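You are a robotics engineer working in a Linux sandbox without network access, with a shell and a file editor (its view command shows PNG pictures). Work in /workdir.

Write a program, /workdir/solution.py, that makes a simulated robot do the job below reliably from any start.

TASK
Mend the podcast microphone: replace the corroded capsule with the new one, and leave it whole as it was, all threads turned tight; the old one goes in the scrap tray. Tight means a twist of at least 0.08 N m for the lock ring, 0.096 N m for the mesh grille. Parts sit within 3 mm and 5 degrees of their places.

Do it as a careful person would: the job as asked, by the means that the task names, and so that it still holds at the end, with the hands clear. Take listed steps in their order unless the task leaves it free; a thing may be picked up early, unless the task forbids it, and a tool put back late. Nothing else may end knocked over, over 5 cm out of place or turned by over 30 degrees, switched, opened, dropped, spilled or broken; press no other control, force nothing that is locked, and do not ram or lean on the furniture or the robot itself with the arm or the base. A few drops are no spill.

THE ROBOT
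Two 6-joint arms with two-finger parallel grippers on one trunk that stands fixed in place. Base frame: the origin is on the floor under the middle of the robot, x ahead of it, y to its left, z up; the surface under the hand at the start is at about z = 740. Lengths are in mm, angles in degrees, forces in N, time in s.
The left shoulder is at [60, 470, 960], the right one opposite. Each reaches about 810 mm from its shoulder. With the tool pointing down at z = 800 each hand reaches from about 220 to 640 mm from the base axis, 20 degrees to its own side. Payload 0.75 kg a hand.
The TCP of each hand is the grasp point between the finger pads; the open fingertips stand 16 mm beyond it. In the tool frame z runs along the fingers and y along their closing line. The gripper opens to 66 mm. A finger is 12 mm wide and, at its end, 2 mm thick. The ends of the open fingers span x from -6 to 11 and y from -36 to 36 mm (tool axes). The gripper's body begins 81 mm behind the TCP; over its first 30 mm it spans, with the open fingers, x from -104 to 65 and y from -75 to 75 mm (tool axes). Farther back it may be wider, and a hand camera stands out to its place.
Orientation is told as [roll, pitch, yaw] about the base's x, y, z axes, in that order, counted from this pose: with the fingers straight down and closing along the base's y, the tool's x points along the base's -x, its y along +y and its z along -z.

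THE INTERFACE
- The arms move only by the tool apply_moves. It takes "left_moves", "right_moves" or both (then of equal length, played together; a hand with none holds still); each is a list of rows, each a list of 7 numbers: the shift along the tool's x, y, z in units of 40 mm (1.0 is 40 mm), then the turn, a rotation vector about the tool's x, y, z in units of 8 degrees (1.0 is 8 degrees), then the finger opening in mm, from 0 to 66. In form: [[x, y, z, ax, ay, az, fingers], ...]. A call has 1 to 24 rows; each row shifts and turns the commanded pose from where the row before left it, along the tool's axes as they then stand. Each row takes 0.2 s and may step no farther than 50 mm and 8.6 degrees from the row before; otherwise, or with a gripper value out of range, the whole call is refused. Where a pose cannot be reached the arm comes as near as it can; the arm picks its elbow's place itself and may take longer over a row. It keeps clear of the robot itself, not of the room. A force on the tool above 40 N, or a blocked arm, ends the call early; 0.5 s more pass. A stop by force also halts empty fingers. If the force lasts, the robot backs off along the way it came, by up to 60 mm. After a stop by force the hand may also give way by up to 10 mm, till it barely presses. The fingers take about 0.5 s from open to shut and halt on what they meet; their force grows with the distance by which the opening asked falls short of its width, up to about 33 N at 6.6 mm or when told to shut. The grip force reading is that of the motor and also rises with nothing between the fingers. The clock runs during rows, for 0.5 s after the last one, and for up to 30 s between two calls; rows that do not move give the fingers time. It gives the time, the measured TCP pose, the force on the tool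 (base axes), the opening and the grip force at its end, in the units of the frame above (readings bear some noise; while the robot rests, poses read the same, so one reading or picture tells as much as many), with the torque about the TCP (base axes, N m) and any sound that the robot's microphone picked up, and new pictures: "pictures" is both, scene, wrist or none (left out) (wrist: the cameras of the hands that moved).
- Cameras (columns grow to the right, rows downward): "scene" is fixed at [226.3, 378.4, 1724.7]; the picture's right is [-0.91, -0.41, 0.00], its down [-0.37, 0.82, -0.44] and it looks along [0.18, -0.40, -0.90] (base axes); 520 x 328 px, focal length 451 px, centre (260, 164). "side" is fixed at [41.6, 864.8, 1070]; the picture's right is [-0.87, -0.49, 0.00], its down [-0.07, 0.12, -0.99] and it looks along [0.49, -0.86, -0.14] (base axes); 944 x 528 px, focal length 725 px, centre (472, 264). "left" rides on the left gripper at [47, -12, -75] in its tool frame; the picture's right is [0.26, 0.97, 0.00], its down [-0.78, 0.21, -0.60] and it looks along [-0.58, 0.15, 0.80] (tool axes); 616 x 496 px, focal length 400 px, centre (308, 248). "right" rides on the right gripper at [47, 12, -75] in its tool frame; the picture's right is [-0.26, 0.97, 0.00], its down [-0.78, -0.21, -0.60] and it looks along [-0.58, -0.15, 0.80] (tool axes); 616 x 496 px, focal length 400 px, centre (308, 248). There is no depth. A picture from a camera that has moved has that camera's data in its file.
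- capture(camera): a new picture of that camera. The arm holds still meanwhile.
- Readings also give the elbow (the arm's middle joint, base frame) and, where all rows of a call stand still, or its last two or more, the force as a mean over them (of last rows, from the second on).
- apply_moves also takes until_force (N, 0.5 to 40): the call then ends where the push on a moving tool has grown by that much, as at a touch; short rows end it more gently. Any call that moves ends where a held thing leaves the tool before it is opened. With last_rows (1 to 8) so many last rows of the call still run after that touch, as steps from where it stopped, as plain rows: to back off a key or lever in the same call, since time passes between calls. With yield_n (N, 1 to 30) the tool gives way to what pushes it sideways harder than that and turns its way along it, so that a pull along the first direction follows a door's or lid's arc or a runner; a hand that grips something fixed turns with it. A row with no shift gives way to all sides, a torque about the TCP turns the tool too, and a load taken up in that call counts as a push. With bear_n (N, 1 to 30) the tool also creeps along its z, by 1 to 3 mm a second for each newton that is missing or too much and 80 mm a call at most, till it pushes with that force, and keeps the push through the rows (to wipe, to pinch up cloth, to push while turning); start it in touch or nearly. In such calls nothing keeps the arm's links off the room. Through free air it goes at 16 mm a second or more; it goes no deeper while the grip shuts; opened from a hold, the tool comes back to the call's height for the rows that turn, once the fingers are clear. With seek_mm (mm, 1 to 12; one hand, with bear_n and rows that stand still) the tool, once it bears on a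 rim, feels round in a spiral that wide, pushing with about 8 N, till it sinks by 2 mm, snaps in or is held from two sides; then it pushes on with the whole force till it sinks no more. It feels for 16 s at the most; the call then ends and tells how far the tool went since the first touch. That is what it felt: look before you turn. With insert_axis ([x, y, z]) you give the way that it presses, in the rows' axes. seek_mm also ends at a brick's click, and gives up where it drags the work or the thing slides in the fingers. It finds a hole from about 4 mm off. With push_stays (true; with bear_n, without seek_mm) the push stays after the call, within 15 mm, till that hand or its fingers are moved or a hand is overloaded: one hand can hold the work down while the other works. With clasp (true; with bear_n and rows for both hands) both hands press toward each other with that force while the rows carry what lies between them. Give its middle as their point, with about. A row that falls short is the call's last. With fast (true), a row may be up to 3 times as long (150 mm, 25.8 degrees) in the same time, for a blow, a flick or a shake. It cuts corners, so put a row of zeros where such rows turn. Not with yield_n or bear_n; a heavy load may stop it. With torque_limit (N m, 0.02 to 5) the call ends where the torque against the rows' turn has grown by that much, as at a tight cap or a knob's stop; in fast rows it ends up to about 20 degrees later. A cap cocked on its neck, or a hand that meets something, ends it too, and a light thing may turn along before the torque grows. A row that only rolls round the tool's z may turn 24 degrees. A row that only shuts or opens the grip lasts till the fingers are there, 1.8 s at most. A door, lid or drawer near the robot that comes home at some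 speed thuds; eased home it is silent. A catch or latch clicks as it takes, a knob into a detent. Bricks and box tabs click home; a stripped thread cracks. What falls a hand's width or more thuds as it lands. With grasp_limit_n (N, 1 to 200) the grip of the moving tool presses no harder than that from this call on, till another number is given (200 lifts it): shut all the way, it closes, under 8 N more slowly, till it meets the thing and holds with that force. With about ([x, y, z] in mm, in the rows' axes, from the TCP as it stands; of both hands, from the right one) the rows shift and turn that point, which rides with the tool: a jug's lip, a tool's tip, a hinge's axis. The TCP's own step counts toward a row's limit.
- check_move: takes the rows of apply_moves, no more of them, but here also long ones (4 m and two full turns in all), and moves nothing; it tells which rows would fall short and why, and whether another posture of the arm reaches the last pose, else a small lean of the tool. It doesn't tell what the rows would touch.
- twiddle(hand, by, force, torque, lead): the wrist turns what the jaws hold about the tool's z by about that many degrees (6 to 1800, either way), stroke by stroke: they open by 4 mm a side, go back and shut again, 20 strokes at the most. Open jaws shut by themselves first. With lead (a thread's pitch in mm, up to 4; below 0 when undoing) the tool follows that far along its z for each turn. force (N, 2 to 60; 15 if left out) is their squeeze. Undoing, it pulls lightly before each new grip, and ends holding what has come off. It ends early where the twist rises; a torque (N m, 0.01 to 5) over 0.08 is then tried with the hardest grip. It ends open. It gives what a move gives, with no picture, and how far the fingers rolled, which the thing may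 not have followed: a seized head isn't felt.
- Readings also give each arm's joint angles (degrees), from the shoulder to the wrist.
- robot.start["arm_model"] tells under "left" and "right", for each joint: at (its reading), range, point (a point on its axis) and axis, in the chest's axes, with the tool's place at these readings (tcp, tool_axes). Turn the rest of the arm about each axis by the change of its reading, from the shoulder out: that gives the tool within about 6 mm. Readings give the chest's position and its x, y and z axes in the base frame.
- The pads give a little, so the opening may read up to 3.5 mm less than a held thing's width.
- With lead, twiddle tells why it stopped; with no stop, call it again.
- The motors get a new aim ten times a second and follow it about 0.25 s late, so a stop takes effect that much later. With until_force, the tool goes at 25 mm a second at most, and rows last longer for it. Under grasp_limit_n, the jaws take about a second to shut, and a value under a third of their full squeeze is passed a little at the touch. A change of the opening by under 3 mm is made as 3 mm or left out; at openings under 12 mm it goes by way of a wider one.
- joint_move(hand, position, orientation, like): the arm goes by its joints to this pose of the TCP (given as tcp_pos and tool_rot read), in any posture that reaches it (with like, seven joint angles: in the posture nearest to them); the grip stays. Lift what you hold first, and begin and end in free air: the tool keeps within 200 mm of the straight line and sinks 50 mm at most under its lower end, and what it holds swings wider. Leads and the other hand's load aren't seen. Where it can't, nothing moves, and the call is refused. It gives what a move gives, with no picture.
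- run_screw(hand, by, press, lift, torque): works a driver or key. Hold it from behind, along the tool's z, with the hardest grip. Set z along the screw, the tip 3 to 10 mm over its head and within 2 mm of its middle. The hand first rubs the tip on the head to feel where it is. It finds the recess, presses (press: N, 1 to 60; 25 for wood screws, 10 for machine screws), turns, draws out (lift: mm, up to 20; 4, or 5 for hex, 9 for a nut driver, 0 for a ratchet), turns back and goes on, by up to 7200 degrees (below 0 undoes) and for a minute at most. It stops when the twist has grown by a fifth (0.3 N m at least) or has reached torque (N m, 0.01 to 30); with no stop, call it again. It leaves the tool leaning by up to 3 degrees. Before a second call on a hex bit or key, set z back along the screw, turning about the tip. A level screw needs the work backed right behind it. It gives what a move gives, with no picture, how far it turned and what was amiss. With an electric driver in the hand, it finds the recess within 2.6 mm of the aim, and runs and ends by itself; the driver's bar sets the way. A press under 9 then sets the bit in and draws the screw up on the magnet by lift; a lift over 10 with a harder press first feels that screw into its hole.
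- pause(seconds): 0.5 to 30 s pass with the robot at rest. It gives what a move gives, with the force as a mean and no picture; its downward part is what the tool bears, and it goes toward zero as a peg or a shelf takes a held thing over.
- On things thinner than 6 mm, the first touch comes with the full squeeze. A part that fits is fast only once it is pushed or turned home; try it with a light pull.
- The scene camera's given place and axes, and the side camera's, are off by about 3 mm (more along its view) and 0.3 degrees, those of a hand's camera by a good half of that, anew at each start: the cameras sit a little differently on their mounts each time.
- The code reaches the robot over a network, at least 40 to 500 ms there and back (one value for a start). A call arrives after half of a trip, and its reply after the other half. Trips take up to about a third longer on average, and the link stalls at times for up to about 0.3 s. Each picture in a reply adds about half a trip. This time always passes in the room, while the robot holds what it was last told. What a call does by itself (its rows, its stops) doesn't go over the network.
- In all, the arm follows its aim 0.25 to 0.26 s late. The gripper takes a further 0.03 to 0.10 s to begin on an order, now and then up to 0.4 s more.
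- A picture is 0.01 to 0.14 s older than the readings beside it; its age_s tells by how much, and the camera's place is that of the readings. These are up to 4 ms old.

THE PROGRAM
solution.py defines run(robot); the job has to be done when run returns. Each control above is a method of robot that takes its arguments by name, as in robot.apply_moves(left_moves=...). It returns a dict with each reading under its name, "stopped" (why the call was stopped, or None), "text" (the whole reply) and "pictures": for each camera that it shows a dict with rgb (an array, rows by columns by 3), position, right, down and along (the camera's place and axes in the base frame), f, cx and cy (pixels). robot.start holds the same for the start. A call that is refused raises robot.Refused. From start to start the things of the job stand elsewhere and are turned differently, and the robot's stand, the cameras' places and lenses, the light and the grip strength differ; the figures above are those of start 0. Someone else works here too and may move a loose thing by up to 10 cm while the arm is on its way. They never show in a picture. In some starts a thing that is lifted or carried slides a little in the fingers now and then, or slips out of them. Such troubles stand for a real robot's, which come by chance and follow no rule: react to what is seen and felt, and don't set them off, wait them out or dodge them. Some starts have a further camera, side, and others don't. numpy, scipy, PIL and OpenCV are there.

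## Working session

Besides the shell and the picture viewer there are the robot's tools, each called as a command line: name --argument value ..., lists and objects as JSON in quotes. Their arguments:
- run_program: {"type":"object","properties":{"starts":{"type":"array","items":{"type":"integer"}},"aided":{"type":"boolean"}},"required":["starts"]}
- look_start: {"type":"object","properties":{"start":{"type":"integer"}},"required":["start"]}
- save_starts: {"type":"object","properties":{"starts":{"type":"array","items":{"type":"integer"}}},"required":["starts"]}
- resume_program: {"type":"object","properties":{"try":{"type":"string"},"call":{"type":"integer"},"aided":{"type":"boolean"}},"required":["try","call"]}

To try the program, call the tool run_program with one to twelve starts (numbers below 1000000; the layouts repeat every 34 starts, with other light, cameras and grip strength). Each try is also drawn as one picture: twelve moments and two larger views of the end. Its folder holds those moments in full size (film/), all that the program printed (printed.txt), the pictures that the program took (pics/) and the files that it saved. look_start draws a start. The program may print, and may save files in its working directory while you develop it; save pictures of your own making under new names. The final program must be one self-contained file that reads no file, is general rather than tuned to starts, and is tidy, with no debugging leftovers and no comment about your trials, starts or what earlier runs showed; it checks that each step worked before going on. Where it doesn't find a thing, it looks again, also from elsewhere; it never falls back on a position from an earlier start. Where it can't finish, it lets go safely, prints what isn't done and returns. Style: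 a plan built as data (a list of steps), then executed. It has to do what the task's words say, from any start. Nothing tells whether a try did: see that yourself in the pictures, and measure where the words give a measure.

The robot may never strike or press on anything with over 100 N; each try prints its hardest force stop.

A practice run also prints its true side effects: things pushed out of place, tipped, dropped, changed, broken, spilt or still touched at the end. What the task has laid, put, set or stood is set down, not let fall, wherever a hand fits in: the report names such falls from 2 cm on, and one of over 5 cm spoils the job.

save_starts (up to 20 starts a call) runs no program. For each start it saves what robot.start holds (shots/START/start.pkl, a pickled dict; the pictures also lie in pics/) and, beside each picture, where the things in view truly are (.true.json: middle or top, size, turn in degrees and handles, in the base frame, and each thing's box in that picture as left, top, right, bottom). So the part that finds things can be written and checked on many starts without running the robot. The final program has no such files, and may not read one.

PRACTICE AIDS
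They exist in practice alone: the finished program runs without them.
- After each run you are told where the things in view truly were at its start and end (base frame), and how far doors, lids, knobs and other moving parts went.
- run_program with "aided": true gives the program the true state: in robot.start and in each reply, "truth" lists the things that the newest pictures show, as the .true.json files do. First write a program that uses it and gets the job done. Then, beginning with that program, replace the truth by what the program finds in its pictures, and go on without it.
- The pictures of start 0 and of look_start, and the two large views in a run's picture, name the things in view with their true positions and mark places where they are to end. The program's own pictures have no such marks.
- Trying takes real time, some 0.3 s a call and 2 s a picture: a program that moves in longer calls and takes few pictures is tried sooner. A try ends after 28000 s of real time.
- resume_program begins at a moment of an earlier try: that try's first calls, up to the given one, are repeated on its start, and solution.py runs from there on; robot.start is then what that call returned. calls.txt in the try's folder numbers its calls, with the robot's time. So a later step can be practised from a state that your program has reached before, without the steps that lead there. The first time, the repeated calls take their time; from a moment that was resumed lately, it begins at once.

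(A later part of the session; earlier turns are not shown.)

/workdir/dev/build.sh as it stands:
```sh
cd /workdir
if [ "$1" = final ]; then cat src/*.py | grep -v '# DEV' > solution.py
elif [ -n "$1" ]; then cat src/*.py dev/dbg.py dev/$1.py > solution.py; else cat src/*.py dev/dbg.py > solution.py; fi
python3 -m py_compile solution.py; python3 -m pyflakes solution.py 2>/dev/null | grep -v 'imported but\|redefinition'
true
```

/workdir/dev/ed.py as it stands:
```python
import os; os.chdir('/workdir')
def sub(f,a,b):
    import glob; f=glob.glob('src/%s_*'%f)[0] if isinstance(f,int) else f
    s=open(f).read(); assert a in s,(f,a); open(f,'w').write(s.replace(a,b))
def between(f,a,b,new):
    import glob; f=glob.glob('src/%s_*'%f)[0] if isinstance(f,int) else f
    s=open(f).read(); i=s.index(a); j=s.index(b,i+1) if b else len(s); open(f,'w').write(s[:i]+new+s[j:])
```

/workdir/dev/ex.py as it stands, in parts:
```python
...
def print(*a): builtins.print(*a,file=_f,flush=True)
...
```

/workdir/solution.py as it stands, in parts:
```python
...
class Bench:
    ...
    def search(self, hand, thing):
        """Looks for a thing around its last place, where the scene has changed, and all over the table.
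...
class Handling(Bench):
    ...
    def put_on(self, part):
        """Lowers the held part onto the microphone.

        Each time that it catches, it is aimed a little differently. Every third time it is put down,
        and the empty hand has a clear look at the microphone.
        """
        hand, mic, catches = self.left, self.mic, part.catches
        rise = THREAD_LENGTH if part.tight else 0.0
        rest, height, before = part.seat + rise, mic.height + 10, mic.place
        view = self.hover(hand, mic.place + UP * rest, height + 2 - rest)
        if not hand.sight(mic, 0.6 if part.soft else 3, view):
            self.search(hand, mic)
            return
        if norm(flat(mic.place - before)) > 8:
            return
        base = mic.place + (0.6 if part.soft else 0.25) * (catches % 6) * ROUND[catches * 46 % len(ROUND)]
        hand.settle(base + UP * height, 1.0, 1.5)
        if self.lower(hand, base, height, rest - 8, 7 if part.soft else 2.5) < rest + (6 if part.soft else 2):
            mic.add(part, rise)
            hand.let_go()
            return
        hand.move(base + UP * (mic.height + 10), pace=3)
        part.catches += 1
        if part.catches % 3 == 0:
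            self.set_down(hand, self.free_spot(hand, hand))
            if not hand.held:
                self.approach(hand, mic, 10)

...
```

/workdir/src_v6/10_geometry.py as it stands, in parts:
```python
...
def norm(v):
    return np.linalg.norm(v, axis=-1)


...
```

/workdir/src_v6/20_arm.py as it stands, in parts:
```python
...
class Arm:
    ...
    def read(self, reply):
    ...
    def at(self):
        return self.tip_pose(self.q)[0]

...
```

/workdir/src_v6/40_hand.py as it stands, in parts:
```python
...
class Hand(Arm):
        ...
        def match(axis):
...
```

View /workdir/t.png

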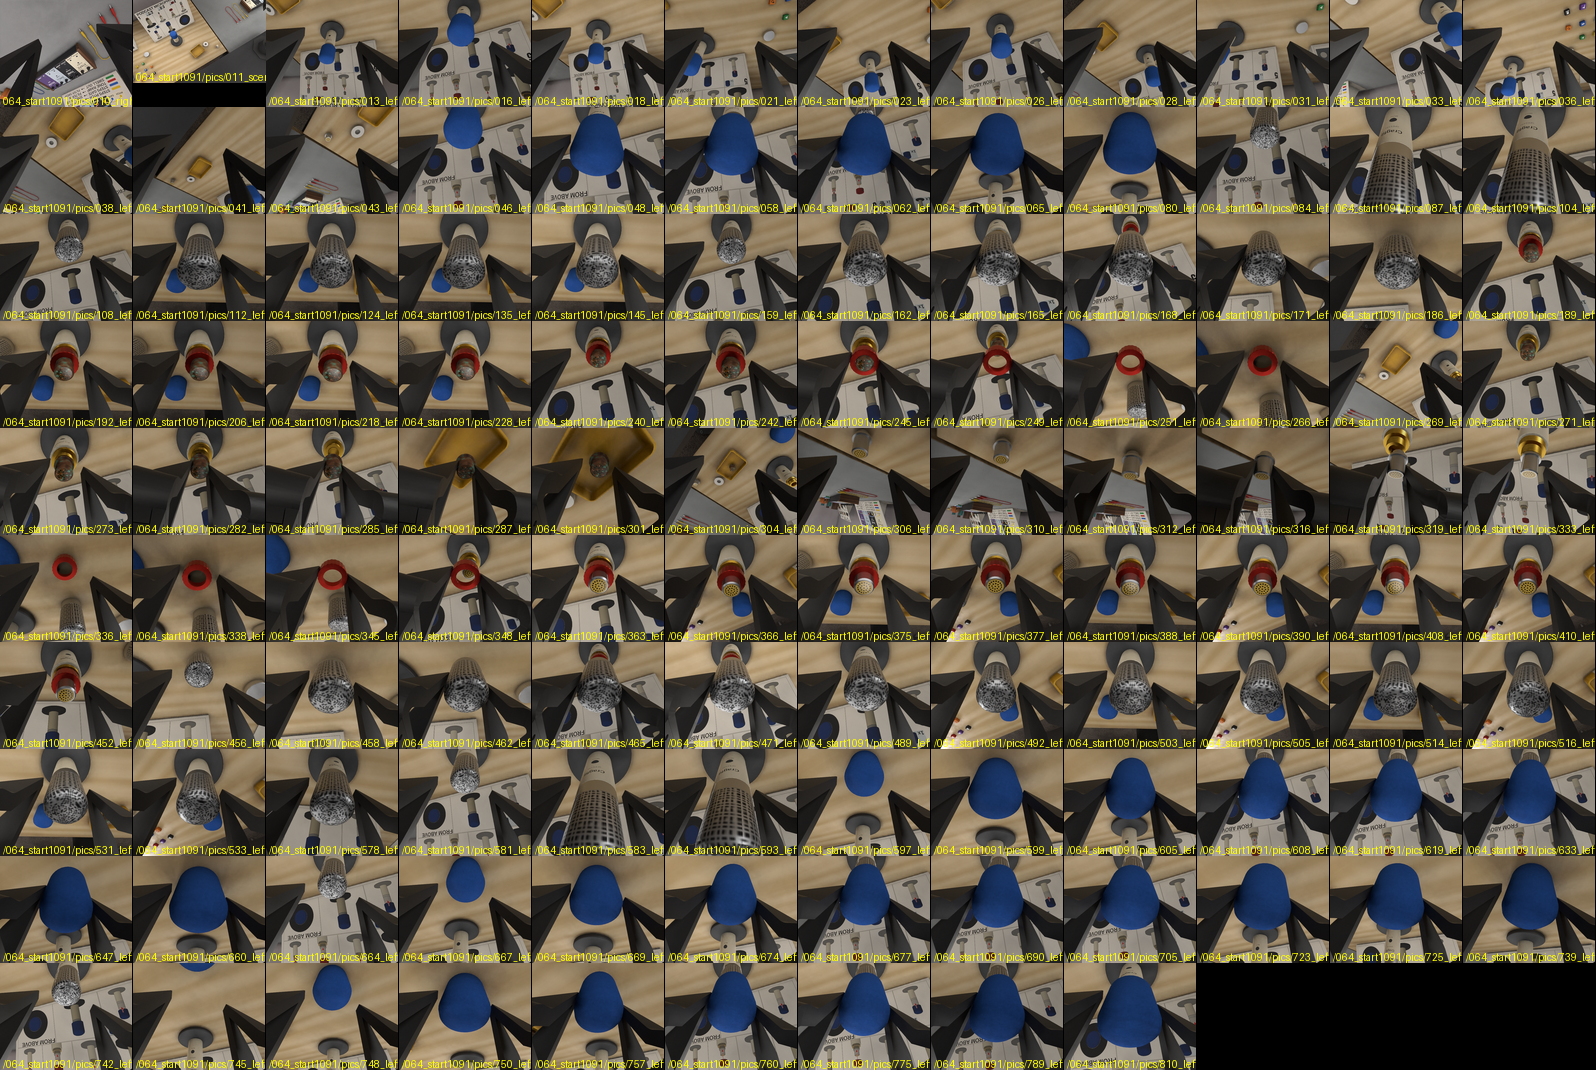

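```bash
cd /workdir; ls dev/p*.py | tr '\n' ' '; python3 - <<'E'
import glob,re,numpy as np
rows=[]
for f in sorted(glob.glob('/workdir/runs/0[3456]*/log.txt')):
    T=open(f).read(); i=T.find('== push the foam')
    if i<0 or f.split('/')[3]<'035': continue
    D=[];k=0
    for l in T[i:].split('\n'):
        if 'mic shift' in l: D=[]
        m=re.match(r'  down (\d+) \[(.*?)\] \[.*?\] \[(.*?)\](?: \[.*?\] (\S+))?',l)
        if m and m[4]: D.append([float(m[1]),*map(float,m[2].split()),float(m[3].split()[2]),float(m[4])])
        m=re.match(r'(CAUGHT|put on) t\d+ at \[(.*?)\].*T foam windscreen (\S+) (\S+) (\S+) y\S+ t(\d+)',l)
        if m and len(D)>4:
            D=np.array(D); at=np.array(m[2].split(),float); r=at[:2]-[60,470]; R=np.linalg.norm(r); u=r/R; w=np.array([-u[1],u[0]])
            j=np.argmin(abs(D[:,3]-146)); k+=1
            rows.append((m[1]=='put on',R,D[j,1:3]@u,D[j,1:3]@w,D[0,5],(D[:,3]-D[:,0])[D[:,3]>125].max(),float(m[5]),k,D[-1,5],D[D[:,3]>125,4].max()-D[0,4])); D=[]
a=np.array(rows); np.set_printoptions(precision=1,suppress=True,linewidth=200)
for ok in (1,0):
    b=a[a[:,0]==ok]; print('ok' if ok else 'caught',len(b))
    for n,c in (('reach',1),('radial',2),('side',3),('w0',4),('lag',5),('ztrue',6),('wend',8),('dF',9)): print('  ',n,np.percentile(b[:,c],[0,10,25,50,75,90,100]))
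f=a[a[:,7]==1]
for lo,hi in ((400,500),(500,535),(535,560),(560,600)):
    b=f[(f[:,1]>lo)&(f[:,1]<=hi)]; print(lo,hi,len(b),b[:,0].mean().round(2),'rad',b[:,2].mean().round(2),b[:,2].std().round(2),'side',b[:,3].mean().round(2),b[:,3].std().round(2))
print(np.sort(a[a[:,0]==1,5]))
E
```

```text
dev/p1.py dev/p10.py dev/p11.py dev/p12.py dev/p13.py dev/p14.py dev/p2.py dev/p3.py dev/p4.py dev/p5.py dev/p6.py dev/p7.py dev/p8.py dev/p9.py dev/pb.py dev/plot.py ok 157
   reach [466.2 485.6 540.1 543.  546.2 551.4 576. ]
   radial [-2.6 -0.6 -0.3  0.1  0.6  1.   2. ]
   side [-1.5 -0.6 -0.2  0.1  0.3  0.7  1.1]
   w0 [48.3 49.1 49.4 49.9 53.3 53.8 54.6]
   lag [-3.5 -0.6  0.3  1.9  3.8  6.5 14.6]
   ztrue [876. 876. 876. 876. 876. 876. 906.]
   wend [48.3 53.3 53.5 53.8 54.2 54.6 55. ]
   dF [-0.9  1.2  2.3  3.5  5.   6.9 15.3]
caught 89
   reach [485.2 534.5 539.  542.8 545.2 550.6 572.5]
   radial [-1.4 -0.6 -0.3  0.2  0.7  1.2  3.1]
   side [-1.9 -0.6 -0.1  0.2  0.6  1.   1.7]
   w0 [49.  49.4 49.8 50.4 53.5 53.5 54.4]
   lag [ 0.   7.1  8.   9.1 15.3 16.5 18.4]
   ztrue [876. 876. 889. 904. 912. 916. 919.]
   wend [49.  49.9 51.1 53.4 53.5 54.2 54.7]
   dF [ 0.   2.8  4.6  7.7 12.9 15.6 19.2]
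400 500 7 1.0 rad 0.46 0.58 side -0.05 0.28
500 535 11 1.0 rad 0.21 0.66 side 0.01 0.28
535 560 29 0.69 rad 0.31 0.7 side 0.16 0.4
560 600 7 0.71 rad 0.27 0.82 side -0.02 0.49
[-3.5 -2.3 -2.  -1.6 -1.5 -1.3 -1.3 -1.2 -1.1 -1.  -0.9 -0.8 -0.8 -0.8 -0.7 -0.7 -0.6 -0.5 -0.5 -0.5 -0.5 -0.5 -0.4 -0.4 -0.3 -0.2 -0.2 -0.1 -0.1  0.   0.   0.1  0.1  0.2  0.2  0.2  0.3  0.3  0.3
  0.3  0.4  0.4  0.4  0.4  0.5  0.8  0.8  0.8  0.8  0.8  0.8  0.9  0.9  1.1  1.1  1.1  1.1  1.2  1.2  1.3  1.3  1.4  1.4  1.4  1.5  1.5  1.5  1.5  1.5  1.5  1.6  1.6  1.6  1.7  1.8  1.8  1.9  1.9
  1.9  1.9  1.9  2.   2.   2.1  2.1  2.1  2.2  2.2  2.2  2.2  2.3  2.3  2.3  2.4  2.4  2.5  2.5  2.6  2.6  2.6  2.7  2.7  2.7  2.8  2.9  3.   3.   3.   3.1  3.1  3.2  3.2  3.3  3.4  3.4  3.6  3.7
  3.8  3.8  4.1  4.1  4.2  4.2  4.5  4.6  4.6  4.6  4.9  5.   5.   5.1  5.4  5.5  5.7  6.2  6.3  6.3  6.4  6.5  6.5  6.5  6.6  6.7  6.9  7.   7.   7.1  7.1  8.2  9.8 10.1 10.9 10.9 11.3 12.2 12.7
 14.6]
```

```bash
cd /workdir; grep -l foam dev/p*.py; for n in 12 10; do echo "--- p$n"; cat dev/p$n.py | cut -c1-220; done; grep -ho 'Foam("foam.*\|Part("foam.*\|Cap("foam.*' runs/0*/solution.py | sed 's/.*seat/seat/' | uniq -c; grep -h 'foam.squeeze\|foam.width' runs/0[2-6]*/solution.py | sort | uniq -c | cut -c1-200
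```

```text
dev/p10.py
dev/p11.py
dev/p12.py
dev/p13.py
dev/p14.py
dev/p4.py
dev/p5.py
dev/p6.py
dev/p7.py
dev/p8.py
--- p12
_k=[0]
def variant(job,_):
    k=_k[0]%4; _k[0]+=1
    Foam.spin,Foam.gentle=(0,84)[k%2],(12,3)[k//2]; job.foam.catches=0; log('VARIANT',Foam.spin,Foam.gentle)
V=('variant',variant,'mic')
PLAN=PLAN[:3]+[V,PLAN[14],PLAN[1]]*11+[V,PLAN[14]]
--- p10
def begin(robot,on,skew,mount,mic_at,**places):
    B=Job(robot); L=B.left; L.skew=turned(skew); L.lean_doubt=.7; L.mounts=[np.array(mount)]*5; L.mount=L.mounts[0]; L.opening=min(66,round(L.width)); L.jump(L.q); B.right.jump(B.right.q); B.right.parked=True
    mic=B.mic; mic.parts=[getattr(B,n) for n in on]; mic.rebuild(); mic.place=np.array(mic_at,float)
    for n,p in places.items(): getattr(B,n).place=np.r_[p,739.5]
    B.tray.spot(B.scene()); B.note_bare(B.scene()); B.idle_twists=[.08]; return B,L,mic
def run(robot):
    B,L,mic=begin(robot,['new','ring','grille'],[-2,-.8,6.2],[46.4,-12,-77.2],[461.5,92.9,739.8],foam=[318,28.6],tray=[478,-144])
    f=B.foam; L.tip=f.tip(0); g=L.grip
    for mode in (1,2,1,2,0,0):
        log('MODE',mode)
        def grip(w,F=None):
            if w==50 and mode and f not in mic.parts:
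                g(0,2); show(L,'soft gf %.1f'%L.reply['left_grip_force'])
                if mode==1: g(L.width-.5,12)
            else: g(w,F)
        L.grip=grip
        B.carry_out(Job.fit,f); B.carry_out(Job.set_aside,f)
      5 seat=107, hold=41, width=53, squeeze=10)
      1 seat=107, hold=41, width=51, squeeze=4)
     21 seat=107, hold=41, width=52, squeeze=12)
     11 seat=107, waist=33, width=52, squeeze=12)
      1 seat=107, waist=33, width=47, squeeze=12)
    209 seat=107, waist=33, width=50, squeeze=12)
```

```bash
cd /workdir; python3 - <<'E'
import glob,re,collections
for f in sorted(glob.glob('/workdir/runs/0[45]*/log.txt')):
    T=open(f).read()
    if T.count('== push the foam')<2: continue
    out=[]
    for l in T.split('\n'):
        if l.startswith('VARIANT'): out.append(' '+l[8:].replace(' ',',')+':')
        if l.startswith('CAUGHT'):
            m=re.search(r'T foam windscreen \S+ \S+ (\S+)',l); z=float(m[1]) if m else 0; out.append('C' if z>908 else 'c' if z>880 else 'o')
        if l.startswith('put on'): out.append('+')
        if l.startswith('SLIPPED'): out.append('S')
    print(f.split('/')[3],''.join(out))
E
grep -n -A32 'def put_on' runs/050_start53/solution.py | grep -n 'lower\|grip\|gentle' | cut -c1-200; grep -n -A32 'def put_on' runs/049_start53/solution.py | grep -n 'lower\|grip\|gentle' | cut -c1-200
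```

```text
047_start100 +++++cc+o+
047_start16 c+c++++++
047_start53 ++++C+ccccccccCccccccccccccCccCccc+
047_start55 +++++++
049_start100 +oSo++oSc++c+
049_start16 +oSo+oS+cSc+coSoS
049_start53 oSoS+oSSSoSoSc+c+
049_start55 c+oSoS+++o+oS
050_start100  0,12:+ 84,12:+ 0,3:+ 84,3:+ 0,12:+ 84,12:+ 0,3:+ 84,3:+ 0,12:CC+ 84,12:+ 0,3:+ 84,3:+
050_start16  0,12:+ 84,12:+ 0,3:+ 84,3:+ 0,12:+ 84,12:+ 0,3:+ 84,3:+ 0,12:+ 84,12:+ 0,3:+ 84,3:C+
050_start2  0,12:+ 84,12:+ 0,3:+ 84,3:C+ 0,12:+ 84,12:+ 0,3:+ 84,3:+ 0,12:+ 84,12:+ 0,3:+ 84,3:+
050_start41  0,12:+ 84,12:+ 0,3:+ 84,3:+ 0,12:+ 84,12:+ 0,3:+ 84,3:+ 0,12:+ 84,12:C+ 0,3:+ 84,3:+
050_start53  0,12:C+ 84,12:C+ 0,3:+ 84,3:+ 0,12:C+ 84,12:+ 0,3:C+ 84,3:C+ 0,12:+ 84,12:+ 0,3:+ 84,3:C+
050_start55  0,12:+ 84,12:+ 0,3:C+ 84,3:+ 0,12:+ 84,12:+ 0,3:CC+ 84,3:+ 0,12:+ 84,12:+ 0,3:+ 84,3:+
20:1448-            hand.grip(part.width, part.gentle)
21:1449-        if self.lower(hand, base, height, rest - 8, 7 if part.soft else 2.5) < rest + (6 if part.soft else 2):
27:1455-        hand.grip(hand.opening, part.squeeze)
20:1448-            self.lower(hand, base, height, height - 12)
22:1450-            hand.grip(part.width + 3.2)  # It only passes the grille when it is round.
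23:1451-        if self.lower(hand, base, height, rest - 8, 7 if part.soft else 2.5) < rest + (8 if part.soft else 2):
```

```bash
cd /workdir; python3 - <<'E'
import glob,re,collections,numpy as np
R=collections.defaultdict(lambda:[0,0]); E=[]
for f in sorted(glob.glob('/workdir/runs/0[456]*/log.txt')):
    s=open(f.replace('log.txt','solution.py')).read(); key='0.6' if '0.6 if part.soft else 0.25' in s else 'other'
    if '/049_' in f or '/047_' in f: continue
    T=open(f).read(); i=T.find('== push the foam'); k=0
    if i<0: continue
    for l in T[i:].split('\n'):
        if l.startswith('VARIANT'): k=0
        if l.startswith('CAUGHT'): R[key,k][1]+=1; k+=1
        if l.startswith('put on'): R[key,k][0]+=1
for k in sorted(R): print(k,R[k],end='; ')
E
grep -h 'base = mic.place' runs/0[45]*/solution.py | uniq -c | cut -c1-200
```

```text
('0.6', 0) [93, 19]; ('0.6', 1) [15, 4]; ('0.6', 2) [2, 2]; ('0.6', 3) [1, 1]; ('0.6', 4) [0, 1]; ('0.6', 5) [0, 1]; ('0.6', 6) [0, 1]; ('0.6', 7) [0, 1]; ('0.6', 8) [1, 0]; ('other', 0) [13, 6]; ('other', 1) [1, 5]; ('other', 2) [2, 3]; ('other', 3) [0, 3]; ('other', 4) [0, 3]; ('other', 5) [0, 3]; ('other', 6) [2, 1]; ('other', 7) [1, 0];      12             base = mic.place + 0.25 * attempt * ROUND[attempt * 46 % len(ROUND)]
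     48         base = mic.place + (0.8 if part.soft else 0.25) * (catches % 6) * ROUND[catches * 46 % len(ROUND)]
     82         base = mic.place + (0.6 if part.soft else 0.25) * (catches % 6) * ROUND[catches * 46 % len(ROUND)]
```

```bash
cd /workdir; python3 - <<'E'
exec(open('/workdir/dev/ed.py').read())
sub(60,"(0.6 if part.soft else 0.25) * (catches % 6)","0.25 * (1 + catches // 6) * (catches % 6)")
E
sh dev/build.sh final; awk 'length>120' solution.py; diff dev/final_063.py solution.py; cp solution.py dev/final_069.py; rm -rf src_v6; cp -r src src_v6; md5sum solution.py
```

```text
632c632,633
<     droop, grip_period, least_score, meshed, soft = 0.0, 180, 0.5, False, False
---
>     droop, grip_period, least_score = 0.0, 180, 0.5
>     meshed = soft = faint = False
756,757c757,758
<     """Its collar is plain, the rest is mesh."""
<     least_score, meshed = 0.4, True
---
>     """Its collar is plain and mirrors the table, so that its outline is faint there. The rest is mesh."""
>     least_score, meshed, faint = 0.4, True, True
953c954
<         if match.score < thing.least_score * (0.72 if thing.dropped else 1):
---
>         if match.score < thing.least_score * (0.72 if thing.dropped or thing.faint else 1):
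1146c1147
<         if tip is None and norm(place - hand.at) < 15:
---
>         if tip is None and norm(place - hand.at) < 15 and abs(spin - hand.goal[5]) < 6:
1191c1192,1193
<             cramp = max(0, (35 - min(q[2], high[2] + 3)) / 9, (26 - min(q[4], high[4])) / 9, (abs(q[3]) - 65) / 25,
---
>             elbow = min(q[2], high[2] + (3 if held else -3))
>             cramp = max(0, (35 - elbow) / 9, (26 - min(q[4], high[4])) / 9, (abs(q[3]) - 65) / 25,
1213a1216,1223
>     def peer(self, hand, part, place, least_tilt, spin=0.0):
>         """A close picture, taken as if to grip the part at a place, with as much tilt as the hand's reach demands."""
>         for tilt in range(least_tilt, 46, 5):
>             if hand.posture(self.above(place), spin, tip=part.tip(tilt)) is not None:
>                 self.travel(hand, place, spin, part.tip(tilt))
>                 break
>         return hand.mask(hand.picture())
> 
1483c1493
<         base = mic.place + (0.6 if part.soft else 0.25) * (catches % 6) * ROUND[catches * 46 % len(ROUND)]
---
>         base = mic.place + 0.25 * (1 + catches // 6) * (catches % 6) * ROUND[catches * 46 % len(ROUND)]
1504,1505c1514,1516
<                 self.travel(hand, self.target(part) + UP * part.headroom, spin, part.tip(10))
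<             view = hand.mask(hand.picture())
---
>                 view = self.peer(hand, part, self.target(part) + UP * part.headroom, 10, spin)
>             else:
>                 view = hand.mask(hand.picture())
1638,1639c1649
<                 self.travel(hand, station, tip=self.foam.tip(5))
<                 if hand.sight(mic, 10):
---
>                 if hand.sight(mic, 10, self.peer(hand, self.foam, station, 5)):
fd7cf4eec1200c9948615cc3991d19fc  solution.py
```

run_program --starts '[40018,40019,40020,40021,40022,40023,40024,40025,40026,40027,40028,40029]'

```text
start 40018: the program ran to its end; ended at 954 s after 547 calls; force stops 0; side effects: none; picture: runs/069_start40018/film.png
truly, at the start (base frame, mm): podcast microphone middle [479.0, 156.0, 796.0], turned -60.0 degrees; new capsule middle [293.0, -88.0, 755.0], turned -145.0 degrees; foam windscreen middle [479.0, 156.0, 876.0], turned -60.0 degrees; mesh grille middle [479.0, 156.0, 864.0], turned -60.0 degrees; scrap tray top [502.0, -70.0, 744.0], turned -90.0 degrees; capsule holder middle [362.0, -40.0, 746.0], turned 90.0 degrees; scrap tray middle [502.0, -70.0, 753.0], turned -90.0 degrees; black keycap middle [362.0, 456.0, 745.0], turned -84.0 degrees; orange keycap middle [422.0, 456.0, 745.0], turned -99.0 degrees; purple keycap middle [362.0, 508.0, 745.0], turned -92.0 degrees; blue keycap middle [422.0, 508.0, 745.0], turned -84.0 degrees; jog wheel middle [542.0, 450.0, 748.0], turned 90.0 degrees; green keycap middle [482.0, 508.0, 745.0], turned -90.0 degrees
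truly, at the end (base frame, mm): podcast microphone middle [477.0, 156.0, 796.0], turned -62.0 degrees; new capsule middle [477.0, 156.0, 859.0], turned -116.0 degrees; foam windscreen middle [476.0, 156.0, 876.0], turned -58.0 degrees; mesh grille middle [477.0, 156.0, 864.0], turned 116.0 degrees; corroded capsule middle [510.0, -68.0, 759.0], turned -104.0 degrees; scrap tray top [502.0, -70.0, 744.0], turned -90.0 degrees; red keycap middle [362.0, 560.0, 745.0], turned -94.0 degrees; purple keycap middle [362.0, 508.0, 745.0], turned -92.0 degrees; white keycap middle [422.0, 560.0, 745.0], turned -99.0 degrees; black keycap middle [362.0, 456.0, 745.0], turned -84.0 degrees; blue keycap middle [422.0, 508.0, 745.0], turned -84.0 degrees; red plug middle [408.0, -465.0, 745.0], turned 90.0 degrees; orange keycap middle [422.0, 456.0, 745.0], turned -99.0 degrees; yellow keycap middle [482.0, 560.0, 745.0], turned -92.0 degrees; red plug middle [408.0, -425.0, 745.0], turned 90.0 degrees; keypad case middle [462.0, 710.0, 757.0], turned -90.0 degrees
The microphone is mended.

start 40019: the program ran to its end; ended at 930 s after 560 calls; force stops 0; side effects: none; picture: runs/069_start40019/film.png
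truly, at the start (base frame, mm): podcast microphone middle [441.0, 151.0, 796.0], turned -79.0 degrees; new capsule middle [579.0, 116.0, 755.0], turned 99.0 degrees; foam windscreen middle [441.0, 151.0, 876.0], turned -79.0 degrees; mesh grille middle [441.0, 151.0, 864.0], turned -79.0 degrees; scrap tray top [523.0, -47.0, 744.0], turned -142.0 degrees; capsule holder middle [412.0, -40.0, 746.0], turned 90.0 degrees; scrap tray middle [523.0, -47.0, 753.0], turned -142.0 degrees; black keycap middle [412.0, 456.0, 745.0], turned -84.0 degrees
truly, at the end (base frame, mm): podcast microphone middle [440.0, 151.0, 796.0], turned -82.0 degrees; new capsule middle [441.0, 151.0, 859.0], turned 64.0 degrees; foam windscreen middle [440.0, 152.0, 876.0], turned -76.0 degrees; mesh grille middle [440.0, 151.0, 864.0], turned 105.0 degrees; corroded capsule middle [533.0, -44.0, 759.0], turned -114.0 degrees; scrap tray top [523.0, -47.0, 744.0], turned -142.0 degrees; red keycap middle [412.0, 560.0, 745.0], turned -94.0 degrees; purple keycap middle [412.0, 508.0, 745.0], turned -92.0 degrees; black keycap middle [412.0, 456.0, 745.0], turned -84.0 degrees; white keycap middle [472.0, 560.0, 745.0], turned -99.0 degrees; blue keycap middle [472.0, 508.0, 745.0], turned -84.0 degrees; red plug middle [458.0, -465.0, 745.0], turned 90.0 degrees; orange keycap middle [472.0, 456.0, 745.0], turned -99.0 degrees; red plug middle [458.0, -425.0, 745.0], turned 90.0 degrees; yellow keycap middle [532.0, 560.0, 745.0], turned -92.0 degrees; keypad case middle [512.0, 710.0, 757.0], turned -90.0 degrees
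The microphone is mended.

start 40020: the program ran to its end; ended at 956 s after 601 calls; force stops 0; side effects: none; picture: runs/069_start40020/film.png
truly, at the start (base frame, mm): podcast microphone middle [495.0, 108.0, 796.0], turned -62.0 degrees; new capsule middle [313.0, 88.0, 755.0], turned 75.0 degrees; foam windscreen middle [495.0, 108.0, 876.0], turned -62.0 degrees; mesh grille middle [495.0, 108.0, 864.0], turned -62.0 degrees; scrap tray top [502.0, -70.0, 744.0], turned -90.0 degrees; capsule holder middle [362.0, -40.0, 746.0], turned 90.0 degrees; scrap tray middle [502.0, -70.0, 753.0], turned -90.0 degrees; black keycap middle [362.0, 456.0, 745.0], turned -84.0 degrees
truly, at the end (base frame, mm): podcast microphone middle [475.0, 129.0, 796.0], turned -61.0 degrees; new capsule middle [474.0, 128.0, 859.0], turned 131.0 degrees; foam windscreen middle [475.0, 128.0, 876.0], turned -49.0 degrees; mesh grille middle [475.0, 129.0, 864.0], turned 119.0 degrees; corroded capsule middle [505.0, -72.0, 759.0], turned -115.0 degrees; scrap tray top [502.0, -70.0, 744.0], turned -90.0 degrees; red keycap middle [362.0, 560.0, 745.0], turned -94.0 degrees; purple keycap middle [362.0, 508.0, 745.0], turned -92.0 degrees; white keycap middle [422.0, 560.0, 745.0], turned -99.0 degrees; black keycap middle [362.0, 456.0, 745.0], turned -84.0 degrees; blue keycap middle [422.0, 508.0, 745.0], turned -84.0 degrees; red plug middle [408.0, -465.0, 745.0], turned 90.0 degrees; orange keycap middle [422.0, 456.0, 745.0], turned -99.0 degrees; yellow keycap middle [482.0, 560.0, 745.0], turned -92.0 degrees; green keycap middle [482.0, 508.0, 745.0], turned -90.0 degrees; keypad case middle [462.0, 710.0, 757.0], turned -90.0 degrees
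The microphone is mended.

start 40021: the program ran to its end; ended at 941 s after 591 calls; force stops 0; side effects: none; picture: runs/069_start40021/film.png
truly, at the start (base frame, mm): podcast microphone middle [528.0, 119.0, 796.0], turned -100.0 degrees; new capsule middle [292.0, -166.0, 755.0], turned -122.0 degrees; foam windscreen middle [528.0, 119.0, 876.0], turned -100.0 degrees; mesh grille middle [528.0, 119.0, 864.0], turned -100.0 degrees; scrap tray top [343.0, 6.0, 744.0], turned 100.0 degrees; capsule holder middle [362.0, -90.0, 746.0], turned 90.0 degrees; scrap tray middle [343.0, 6.0, 753.0], turned 100.0 degrees; black keycap middle [362.0, 406.0, 745.0], turned -84.0 degrees; orange keycap middle [422.0, 406.0, 745.0], turned -99.0 degrees; purple keycap middle [362.0, 458.0, 745.0], turned -92.0 degrees; jog wheel middle [542.0, 400.0, 748.0], turned 90.0 degrees; blue keycap middle [422.0, 458.0, 745.0], turned -84.0 degrees; green keycap middle [482.0, 458.0, 745.0], turned -90.0 degrees; leaflet middle [714.0, 88.0, 873.0], turned -89.0 degrees; red keycap middle [362.0, 510.0, 745.0], turned -94.0 degrees; white keycap middle [422.0, 510.0, 745.0], turned -99.0 degrees
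truly, at the end (base frame, mm): podcast microphone middle [516.0, 129.0, 796.0], turned -99.0 degrees; new capsule middle [516.0, 129.0, 859.0], turned -92.0 degrees; foam windscreen middle [516.0, 129.0, 876.0], turned -122.0 degrees; mesh grille middle [516.0, 129.0, 864.0], turned 79.0 degrees; corroded capsule middle [350.0, 4.0, 759.0], turned -119.0 degrees; scrap tray top [343.0, 6.0, 744.0], turned 99.0 degrees; red keycap middle [362.0, 510.0, 745.0], turned -94.0 degrees; red plug middle [408.0, -515.0, 745.0], turned 90.0 degrees; purple keycap middle [362.0, 458.0, 745.0], turned -92.0 degrees; white keycap middle [422.0, 510.0, 745.0], turned -99.0 degrees; red plug middle [408.0, -475.0, 745.0], turned 90.0 degrees; keypad case middle [462.0, 660.0, 757.0], turned -90.0 degrees; blue keycap middle [422.0, 458.0, 745.0], turned -84.0 degrees; black keycap middle [362.0, 406.0, 745.0], turned -84.0 degrees; yellow keycap middle [482.0, 510.0, 745.0], turned -92.0 degrees; orange keycap middle [422.0, 406.0, 745.0], turned -99.0 degrees
The microphone is mended.

start 40022: the program ran to its end; ended at 989 s after 537 calls; force stops 0; side effects: none; picture: runs/069_start40022/film.png
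truly, at the start (base frame, mm): podcast microphone middle [436.0, 84.0, 796.0], turned -51.0 degrees; new capsule middle [292.0, -167.0, 755.0], turned 125.0 degrees; foam windscreen middle [436.0, 84.0, 876.0], turned -51.0 degrees; mesh grille middle [436.0, 84.0, 864.0], turned -51.0 degrees; scrap tray top [446.0, -71.0, 744.0], turned 79.0 degrees; capsule holder middle [362.0, -90.0, 746.0], turned 90.0 degrees; scrap tray middle [446.0, -71.0, 753.0], turned 79.0 degrees; black keycap middle [362.0, 406.0, 745.0], turned -84.0 degrees; orange keycap middle [422.0, 406.0, 745.0], turned -99.0 degrees; purple keycap middle [362.0, 458.0, 745.0], turned -92.0 degrees
truly, at the end (base frame, mm): podcast microphone middle [436.0, 84.0, 796.0], turned -52.0 degrees; new capsule middle [436.0, 84.0, 859.0], turned -166.0 degrees; foam windscreen middle [436.0, 85.0, 876.0], turned -95.0 degrees; mesh grille middle [436.0, 84.0, 864.0], turned 100.0 degrees; corroded capsule middle [440.0, -82.0, 759.0], turned -63.0 degrees; scrap tray top [446.0, -71.0, 744.0], turned 79.0 degrees; red keycap middle [362.0, 510.0, 745.0], turned -94.0 degrees; red plug middle [408.0, -515.0, 745.0], turned 90.0 degrees; purple keycap middle [362.0, 458.0, 745.0], turned -92.0 degrees; white keycap middle [422.0, 510.0, 745.0], turned -99.0 degrees; red plug middle [408.0, -475.0, 745.0], turned 90.0 degrees; keypad case middle [462.0, 660.0, 757.0], turned -90.0 degrees; blue keycap middle [422.0, 458.0, 745.0], turned -84.0 degrees; black keycap middle [362.0, 406.0, 745.0], turned -84.0 degrees; yellow keycap middle [482.0, 510.0, 745.0], turned -92.0 degrees; orange keycap middle [422.0, 406.0, 745.0], turned -99.0 degrees
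The microphone is mended.

start 40023: the program ran to its end; ended at 1002 s after 600 calls; force stops 0; side effects: none; picture: runs/069_start40023/film.png
truly, at the start (base frame, mm): podcast microphone middle [524.0, 120.0, 796.0], turned -134.0 degrees; new capsule middle [299.0, -7.0, 755.0], turned 160.0 degrees; foam windscreen middle [524.0, 120.0, 876.0], turned -134.0 degrees; mesh grille middle [524.0, 120.0, 864.0], turned -134.0 degrees; scrap tray top [491.0, -82.0, 744.0], turned -126.0 degrees; capsule holder middle [362.0, -90.0, 746.0], turned 90.0 degrees; scrap tray middle [491.0, -82.0, 753.0], turned -126.0 degrees; black keycap middle [362.0, 406.0, 745.0], turned -84.0 degrees; orange keycap middle [422.0, 406.0, 745.0], turned -99.0 degrees; purple keycap middle [362.0, 458.0, 745.0], turned -92.0 degrees; leaflet middle [721.0, 18.0, 873.0], turned -89.0 degrees
truly, at the end (base frame, mm): podcast microphone middle [513.0, 130.0, 796.0], turned -138.0 degrees; new capsule middle [513.0, 130.0, 859.0], turned -153.0 degrees; foam windscreen middle [513.0, 130.0, 876.0], turned -133.0 degrees; mesh grille middle [513.0, 130.0, 864.0], turned 62.0 degrees; corroded capsule middle [496.0, -82.0, 759.0], turned 98.0 degrees; scrap tray top [491.0, -82.0, 744.0], turned -126.0 degrees; red keycap middle [362.0, 510.0, 745.0], turned -94.0 degrees; red plug middle [408.0, -515.0, 745.0], turned 90.0 degrees; purple keycap middle [362.0, 458.0, 745.0], turned -92.0 degrees; white keycap middle [422.0, 510.0, 745.0], turned -99.0 degrees; red plug middle [408.0, -475.0, 745.0], turned 90.0 degrees; keypad case middle [462.0, 660.0, 757.0], turned -90.0 degrees; blue keycap middle [422.0, 458.0, 745.0], turned -84.0 degrees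; black keycap middle [362.0, 406.0, 745.0], turned -84.0 degrees; yellow keycap middle [482.0, 510.0, 745.0], turned -92.0 degrees; orange keycap middle [422.0, 406.0, 745.0], turned -99.0 degrees
The microphone is mended.

start 40024: the program ran to its end; ended at 1054 s after 537 calls; force stops 0; side effects: none; picture: runs/069_start40024/film.png
truly, at the start (base frame, mm): podcast microphone middle [322.0, 33.0, 796.0], turned -113.0 degrees; new capsule middle [450.0, -19.0, 755.0], turned 128.0 degrees; foam windscreen middle [322.0, 33.0, 876.0], turned -113.0 degrees; mesh grille middle [322.0, 33.0, 864.0], turned -113.0 degrees; scrap tray top [462.0, -134.0, 744.0], turned 121.0 degrees; capsule holder middle [362.0, -140.0, 746.0], turned 90.0 degrees; scrap tray middle [462.0, -134.0, 753.0], turned 121.0 degrees; leaflet middle [651.0, 43.0, 873.0], turned -87.0 degrees; black keycap middle [362.0, 356.0, 745.0], turned -84.0 degrees; red plug middle [408.0, -525.0, 745.0], turned 90.0 degrees
truly, at the end (base frame, mm): podcast microphone middle [323.0, 31.0, 796.0], turned -114.0 degrees; new capsule middle [323.0, 31.0, 859.0], turned 118.0 degrees; foam windscreen middle [323.0, 32.0, 876.0], turned -113.0 degrees; mesh grille middle [323.0, 31.0, 864.0], turned 79.0 degrees; corroded capsule middle [466.0, -129.0, 759.0], turned -89.0 degrees; scrap tray top [462.0, -133.0, 744.0], turned 121.0 degrees; red plug middle [408.0, -565.0, 745.0], turned 90.0 degrees; red plug middle [408.0, -525.0, 745.0], turned 90.0 degrees; red keycap middle [362.0, 460.0, 745.0], turned -94.0 degrees; keypad case middle [462.0, 610.0, 757.0], turned -90.0 degrees; white keycap middle [422.0, 460.0, 745.0], turned -99.0 degrees; purple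 keycap middle [362.0, 408.0, 745.0], turned -92.0 degrees; blue keycap middle [422.0, 408.0, 745.0], turned -84.0 degrees; yellow keycap middle [482.0, 460.0, 745.0], turned -92.0 degrees; red patch lead middle [524.0, -545.0, 742.0]; black keycap middle [362.0, 356.0, 745.0], turned -84.0 degrees
The microphone is mended.

start 40025: the program ran to its end; ended at 933 s after 524 calls; force stops 0; side effects: none; picture: runs/069_start40025/film.png
truly, at the start (base frame, mm): podcast microphone middle [369.0, 96.0, 796.0], turned -101.0 degrees; new capsule middle [387.0, -48.0, 755.0], turned -75.0 degrees; foam windscreen middle [369.0, 96.0, 876.0], turned -101.0 degrees; mesh grille middle [369.0, 96.0, 864.0], turned -101.0 degrees; scrap tray top [402.0, -170.0, 744.0], turned -90.0 degrees; scrap tray middle [402.0, -170.0, 753.0], turned -90.0 degrees; capsule holder middle [262.0, -140.0, 746.0], turned 90.0 degrees; orange keycap middle [322.0, 356.0, 745.0], turned -99.0 degrees; jog wheel middle [442.0, 350.0, 748.0], turned 90.0 degrees; black keycap middle [262.0, 356.0, 745.0], turned -84.0 degrees; leaflet middle [606.0, 105.0, 873.0], turned -93.0 degrees; green keycap middle [382.0, 408.0, 745.0], turned -90.0 degrees; blue keycap middle [322.0, 408.0, 745.0], turned -84.0 degrees; purple keycap middle [262.0, 408.0, 745.0], turned -92.0 degrees; yellow keycap middle [382.0, 460.0, 745.0], turned -92.0 degrees; white keycap middle [322.0, 460.0, 745.0], turned -99.0 degrees
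truly, at the end (base frame, mm): podcast microphone middle [368.0, 99.0, 796.0], turned -101.0 degrees; new capsule middle [368.0, 99.0, 859.0], turned -66.0 degrees; foam windscreen middle [369.0, 99.0, 876.0], turned -102.0 degrees; mesh grille middle [368.0, 99.0, 864.0], turned 83.0 degrees; corroded capsule middle [406.0, -177.0, 759.0], turned -145.0 degrees; scrap tray top [402.0, -170.0, 744.0], turned -90.0 degrees; red plug middle [308.0, -565.0, 745.0], turned 90.0 degrees; keypad case middle [362.0, 610.0, 757.0], turned -90.0 degrees; red plug middle [308.0, -525.0, 745.0], turned 90.0 degrees; red keycap middle [262.0, 460.0, 745.0], turned -94.0 degrees; white keycap middle [322.0, 460.0, 745.0], turned -99.0 degrees; red patch lead middle [424.0, -545.0, 742.0]; yellow keycap middle [382.0, 460.0, 745.0], turned -92.0 degrees; purple keycap middle [262.0, 408.0, 745.0], turned -92.0 degrees; blue keycap middle [322.0, 408.0, 745.0], turned -84.0 degrees; green keycap middle [382.0, 408.0, 745.0], turned -90.0 degrees
The microphone is mended.

start 40026: the program ran to its end; ended at 857 s after 533 calls; force stops 0; side effects: none; picture: runs/069_start40026/film.png
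truly, at the start (base frame, mm): podcast microphone middle [316.0, -9.0, 796.0], turned -71.0 degrees; new capsule middle [492.0, 29.0, 755.0], turned -50.0 degrees; foam windscreen middle [316.0, -9.0, 876.0], turned -71.0 degrees; mesh grille middle [316.0, -9.0, 864.0], turned -71.0 degrees; scrap tray top [481.0, -72.0, 744.0], turned 72.0 degrees; capsule holder middle [362.0, -140.0, 746.0], turned 90.0 degrees; black keycap middle [362.0, 356.0, 745.0], turned -84.0 degrees; orange keycap middle [422.0, 356.0, 745.0], turned -99.0 degrees; scrap tray middle [481.0, -72.0, 753.0], turned 72.0 degrees; purple keycap middle [362.0, 408.0, 745.0], turned -92.0 degrees; blue keycap middle [422.0, 408.0, 745.0], turned -84.0 degrees; jog wheel middle [542.0, 350.0, 748.0], turned 90.0 degrees; red keycap middle [362.0, 460.0, 745.0], turned -94.0 degrees; leaflet middle [706.0, 88.0, 873.0], turned -84.0 degrees
truly, at the end (base frame, mm): podcast microphone middle [317.0, -9.0, 796.0], turned -72.0 degrees; new capsule middle [317.0, -9.0, 859.0], turned -68.0 degrees; foam windscreen middle [317.0, -10.0, 876.0], turned -71.0 degrees; mesh grille middle [317.0, -9.0, 864.0], turned 98.0 degrees; corroded capsule middle [484.0, -74.0, 759.0], turned -81.0 degrees; scrap tray top [481.0, -72.0, 744.0], turned 72.0 degrees; red plug middle [408.0, -565.0, 745.0], turned 90.0 degrees; red plug middle [408.0, -525.0, 745.0], turned 90.0 degrees; red keycap middle [362.0, 460.0, 745.0], turned -94.0 degrees; keypad case middle [462.0, 610.0, 757.0], turned -90.0 degrees; white keycap middle [422.0, 460.0, 745.0], turned -99.0 degrees; purple keycap middle [362.0, 408.0, 745.0], turned -92.0 degrees; blue keycap middle [422.0, 408.0, 745.0], turned -84.0 degrees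; yellow keycap middle [482.0, 460.0, 745.0], turned -92.0 degrees; black keycap middle [362.0, 356.0, 745.0], turned -84.0 degrees; red patch lead middle [524.0, -545.0, 742.0]
The microphone is mended.

start 40027: the program ran to its end; ended at 845 s after 500 calls; force stops 0; side effects: none; picture: runs/069_start40027/film.png
truly, at the start (base frame, mm): podcast microphone middle [435.0, 195.0, 796.0], turned -53.0 degrees; new capsule middle [453.0, 57.0, 755.0], turned 41.0 degrees; foam windscreen middle [435.0, 195.0, 876.0], turned -53.0 degrees; mesh grille middle [435.0, 195.0, 864.0], turned -53.0 degrees; scrap tray top [552.0, -20.0, 744.0], turned -90.0 degrees; capsule holder middle [412.0, 10.0, 746.0], turned 90.0 degrees; scrap tray middle [552.0, -20.0, 753.0], turned -90.0 degrees; black keycap middle [412.0, 506.0, 745.0], turned -84.0 degrees
truly, at the end (base frame, mm): podcast microphone middle [434.0, 195.0, 796.0], turned -54.0 degrees; new capsule middle [435.0, 195.0, 859.0], turned 26.0 degrees; foam windscreen middle [434.0, 196.0, 876.0], turned -52.0 degrees; mesh grille middle [434.0, 195.0, 864.0], turned 135.0 degrees; corroded capsule middle [558.0, -28.0, 759.0], turned -100.0 degrees; scrap tray top [552.0, -20.0, 744.0], turned -90.0 degrees; red keycap middle [412.0, 610.0, 745.0], turned -94.0 degrees; purple keycap middle [412.0, 558.0, 745.0], turned -92.0 degrees; black keycap middle [412.0, 506.0, 745.0], turned -84.0 degrees; white keycap middle [472.0, 610.0, 745.0], turned -99.0 degrees; blue keycap middle [472.0, 558.0, 745.0], turned -84.0 degrees; orange keycap middle [472.0, 506.0, 745.0], turned -99.0 degrees; yellow keycap middle [532.0, 610.0, 745.0], turned -92.0 degrees; green keycap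 middle [532.0, 558.0, 745.0], turned -90.0 degrees; red plug middle [458.0, -415.0, 745.0], turned 90.0 degrees; red plug middle [458.0, -375.0, 745.0], turned 90.0 degrees
The microphone is mended.

start 40028: the program ran to its end; ended at 993 s after 553 calls; force stops 0; side effects: none; picture: runs/069_start40028/film.png
truly, at the start (base frame, mm): podcast microphone middle [458.0, 79.0, 796.0], turned -16.0 degrees; new capsule middle [295.0, -168.0, 755.0], turned 24.0 degrees; foam windscreen middle [458.0, 79.0, 876.0], turned -16.0 degrees; mesh grille middle [458.0, 79.0, 864.0], turned -16.0 degrees; scrap tray top [478.0, -144.0, 744.0], turned 71.0 degrees; capsule holder middle [362.0, -140.0, 746.0], turned 90.0 degrees; scrap tray middle [478.0, -144.0, 753.0], turned 71.0 degrees; black keycap middle [362.0, 356.0, 745.0], turned -84.0 degrees; orange keycap middle [422.0, 356.0, 745.0], turned -99.0 degrees; leaflet middle [661.0, 85.0, 873.0], turned -88.0 degrees; purple keycap middle [362.0, 408.0, 745.0], turned -92.0 degrees; blue keycap middle [422.0, 408.0, 745.0], turned -84.0 degrees; jog wheel middle [542.0, 350.0, 748.0], turned 90.0 degrees; green keycap middle [482.0, 408.0, 745.0], turned -90.0 degrees; red keycap middle [362.0, 460.0, 745.0], turned -94.0 degrees; white keycap middle [422.0, 460.0, 745.0], turned -99.0 degrees
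truly, at the end (base frame, mm): podcast microphone middle [447.0, 86.0, 796.0], turned -18.0 degrees; new capsule middle [447.0, 86.0, 859.0], turned 87.0 degrees; foam windscreen middle [447.0, 86.0, 876.0], turned -15.0 degrees; mesh grille middle [447.0, 86.0, 864.0], turned 155.0 degrees; corroded capsule middle [484.0, -151.0, 759.0], turned -67.0 degrees; scrap tray top [478.0, -144.0, 744.0], turned 71.0 degrees; red plug middle [408.0, -565.0, 745.0], turned 90.0 degrees; red plug middle [408.0, -525.0, 745.0], turned 90.0 degrees; red keycap middle [362.0, 460.0, 745.0], turned -94.0 degrees; keypad case middle [462.0, 610.0, 757.0], turned -90.0 degrees; white keycap middle [422.0, 460.0, 745.0], turned -99.0 degrees; purple keycap middle [362.0, 408.0, 745.0], turned -92.0 degrees; blue keycap middle [422.0, 408.0, 745.0], turned -84.0 degrees; yellow keycap middle [482.0, 460.0, 745.0], turned -92.0 degrees; red patch lead middle [524.0, -545.0, 742.0]; black keycap middle [362.0, 356.0, 745.0], turned -84.0 degrees
The microphone is mended.

start 40029: the program ran to its end; ended at 924 s after 532 calls; force stops 0; side effects: none; picture: runs/069_start40029/film.png
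truly, at the start (base frame, mm): podcast microphone middle [414.0, 79.0, 796.0], turned -106.0 degrees; new capsule middle [618.0, 89.0, 755.0], turned -174.0 degrees; foam windscreen middle [414.0, 79.0, 876.0], turned -106.0 degrees; mesh grille middle [414.0, 79.0, 864.0], turned -106.0 degrees; scrap tray top [552.0, -70.0, 744.0], turned -90.0 degrees; capsule holder middle [412.0, -40.0, 746.0], turned 90.0 degrees; scrap tray middle [552.0, -70.0, 753.0], turned -90.0 degrees; red plug middle [458.0, -425.0, 745.0], turned 90.0 degrees
truly, at the end (base frame, mm): podcast microphone middle [414.0, 79.0, 796.0], turned -108.0 degrees; new capsule middle [414.0, 79.0, 859.0], turned 124.0 degrees; foam windscreen middle [414.0, 79.0, 876.0], turned -107.0 degrees; mesh grille middle [414.0, 79.0, 864.0], turned 68.0 degrees; corroded capsule middle [559.0, -67.0, 759.0], turned -139.0 degrees; scrap tray top [553.0, -70.0, 744.0], turned -90.0 degrees; red keycap middle [412.0, 560.0, 745.0], turned -94.0 degrees; purple keycap middle [412.0, 508.0, 745.0], turned -92.0 degrees; black keycap middle [412.0, 456.0, 745.0], turned -84.0 degrees; white keycap middle [472.0, 560.0, 745.0], turned -99.0 degrees; blue keycap middle [472.0, 508.0, 745.0], turned -84.0 degrees; red plug middle [458.0, -465.0, 745.0], turned 90.0 degrees; orange keycap middle [472.0, 456.0, 745.0], turned -99.0 degrees; red plug middle [458.0, -425.0, 745.0], turned 90.0 degrees; yellow keycap middle [532.0, 560.0, 745.0], turned -92.0 degrees; keypad case middle [512.0, 710.0, 757.0], turned -90.0 degrees
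The microphone is mended.
```

```bash
cd /workdir && md5sum solution.py dev/final_069.py && wc solution.py && ls
```

```text
fd7cf4eec1200c9948615cc3991d19fc  solution.py
fd7cf4eec1200c9948615cc3991d19fc  dev/final_069.py
 1803 10417 86319 solution.py
__pycache__
camerr.py
dev
dump.py
old
pics
runs
sheet0.png
sheet1.png
sheet2.png
shots
solution.py
src
src_v1
src_v2
src_v3
src_v4
src_v5
src_v6
start0
t.png
t2.png
```

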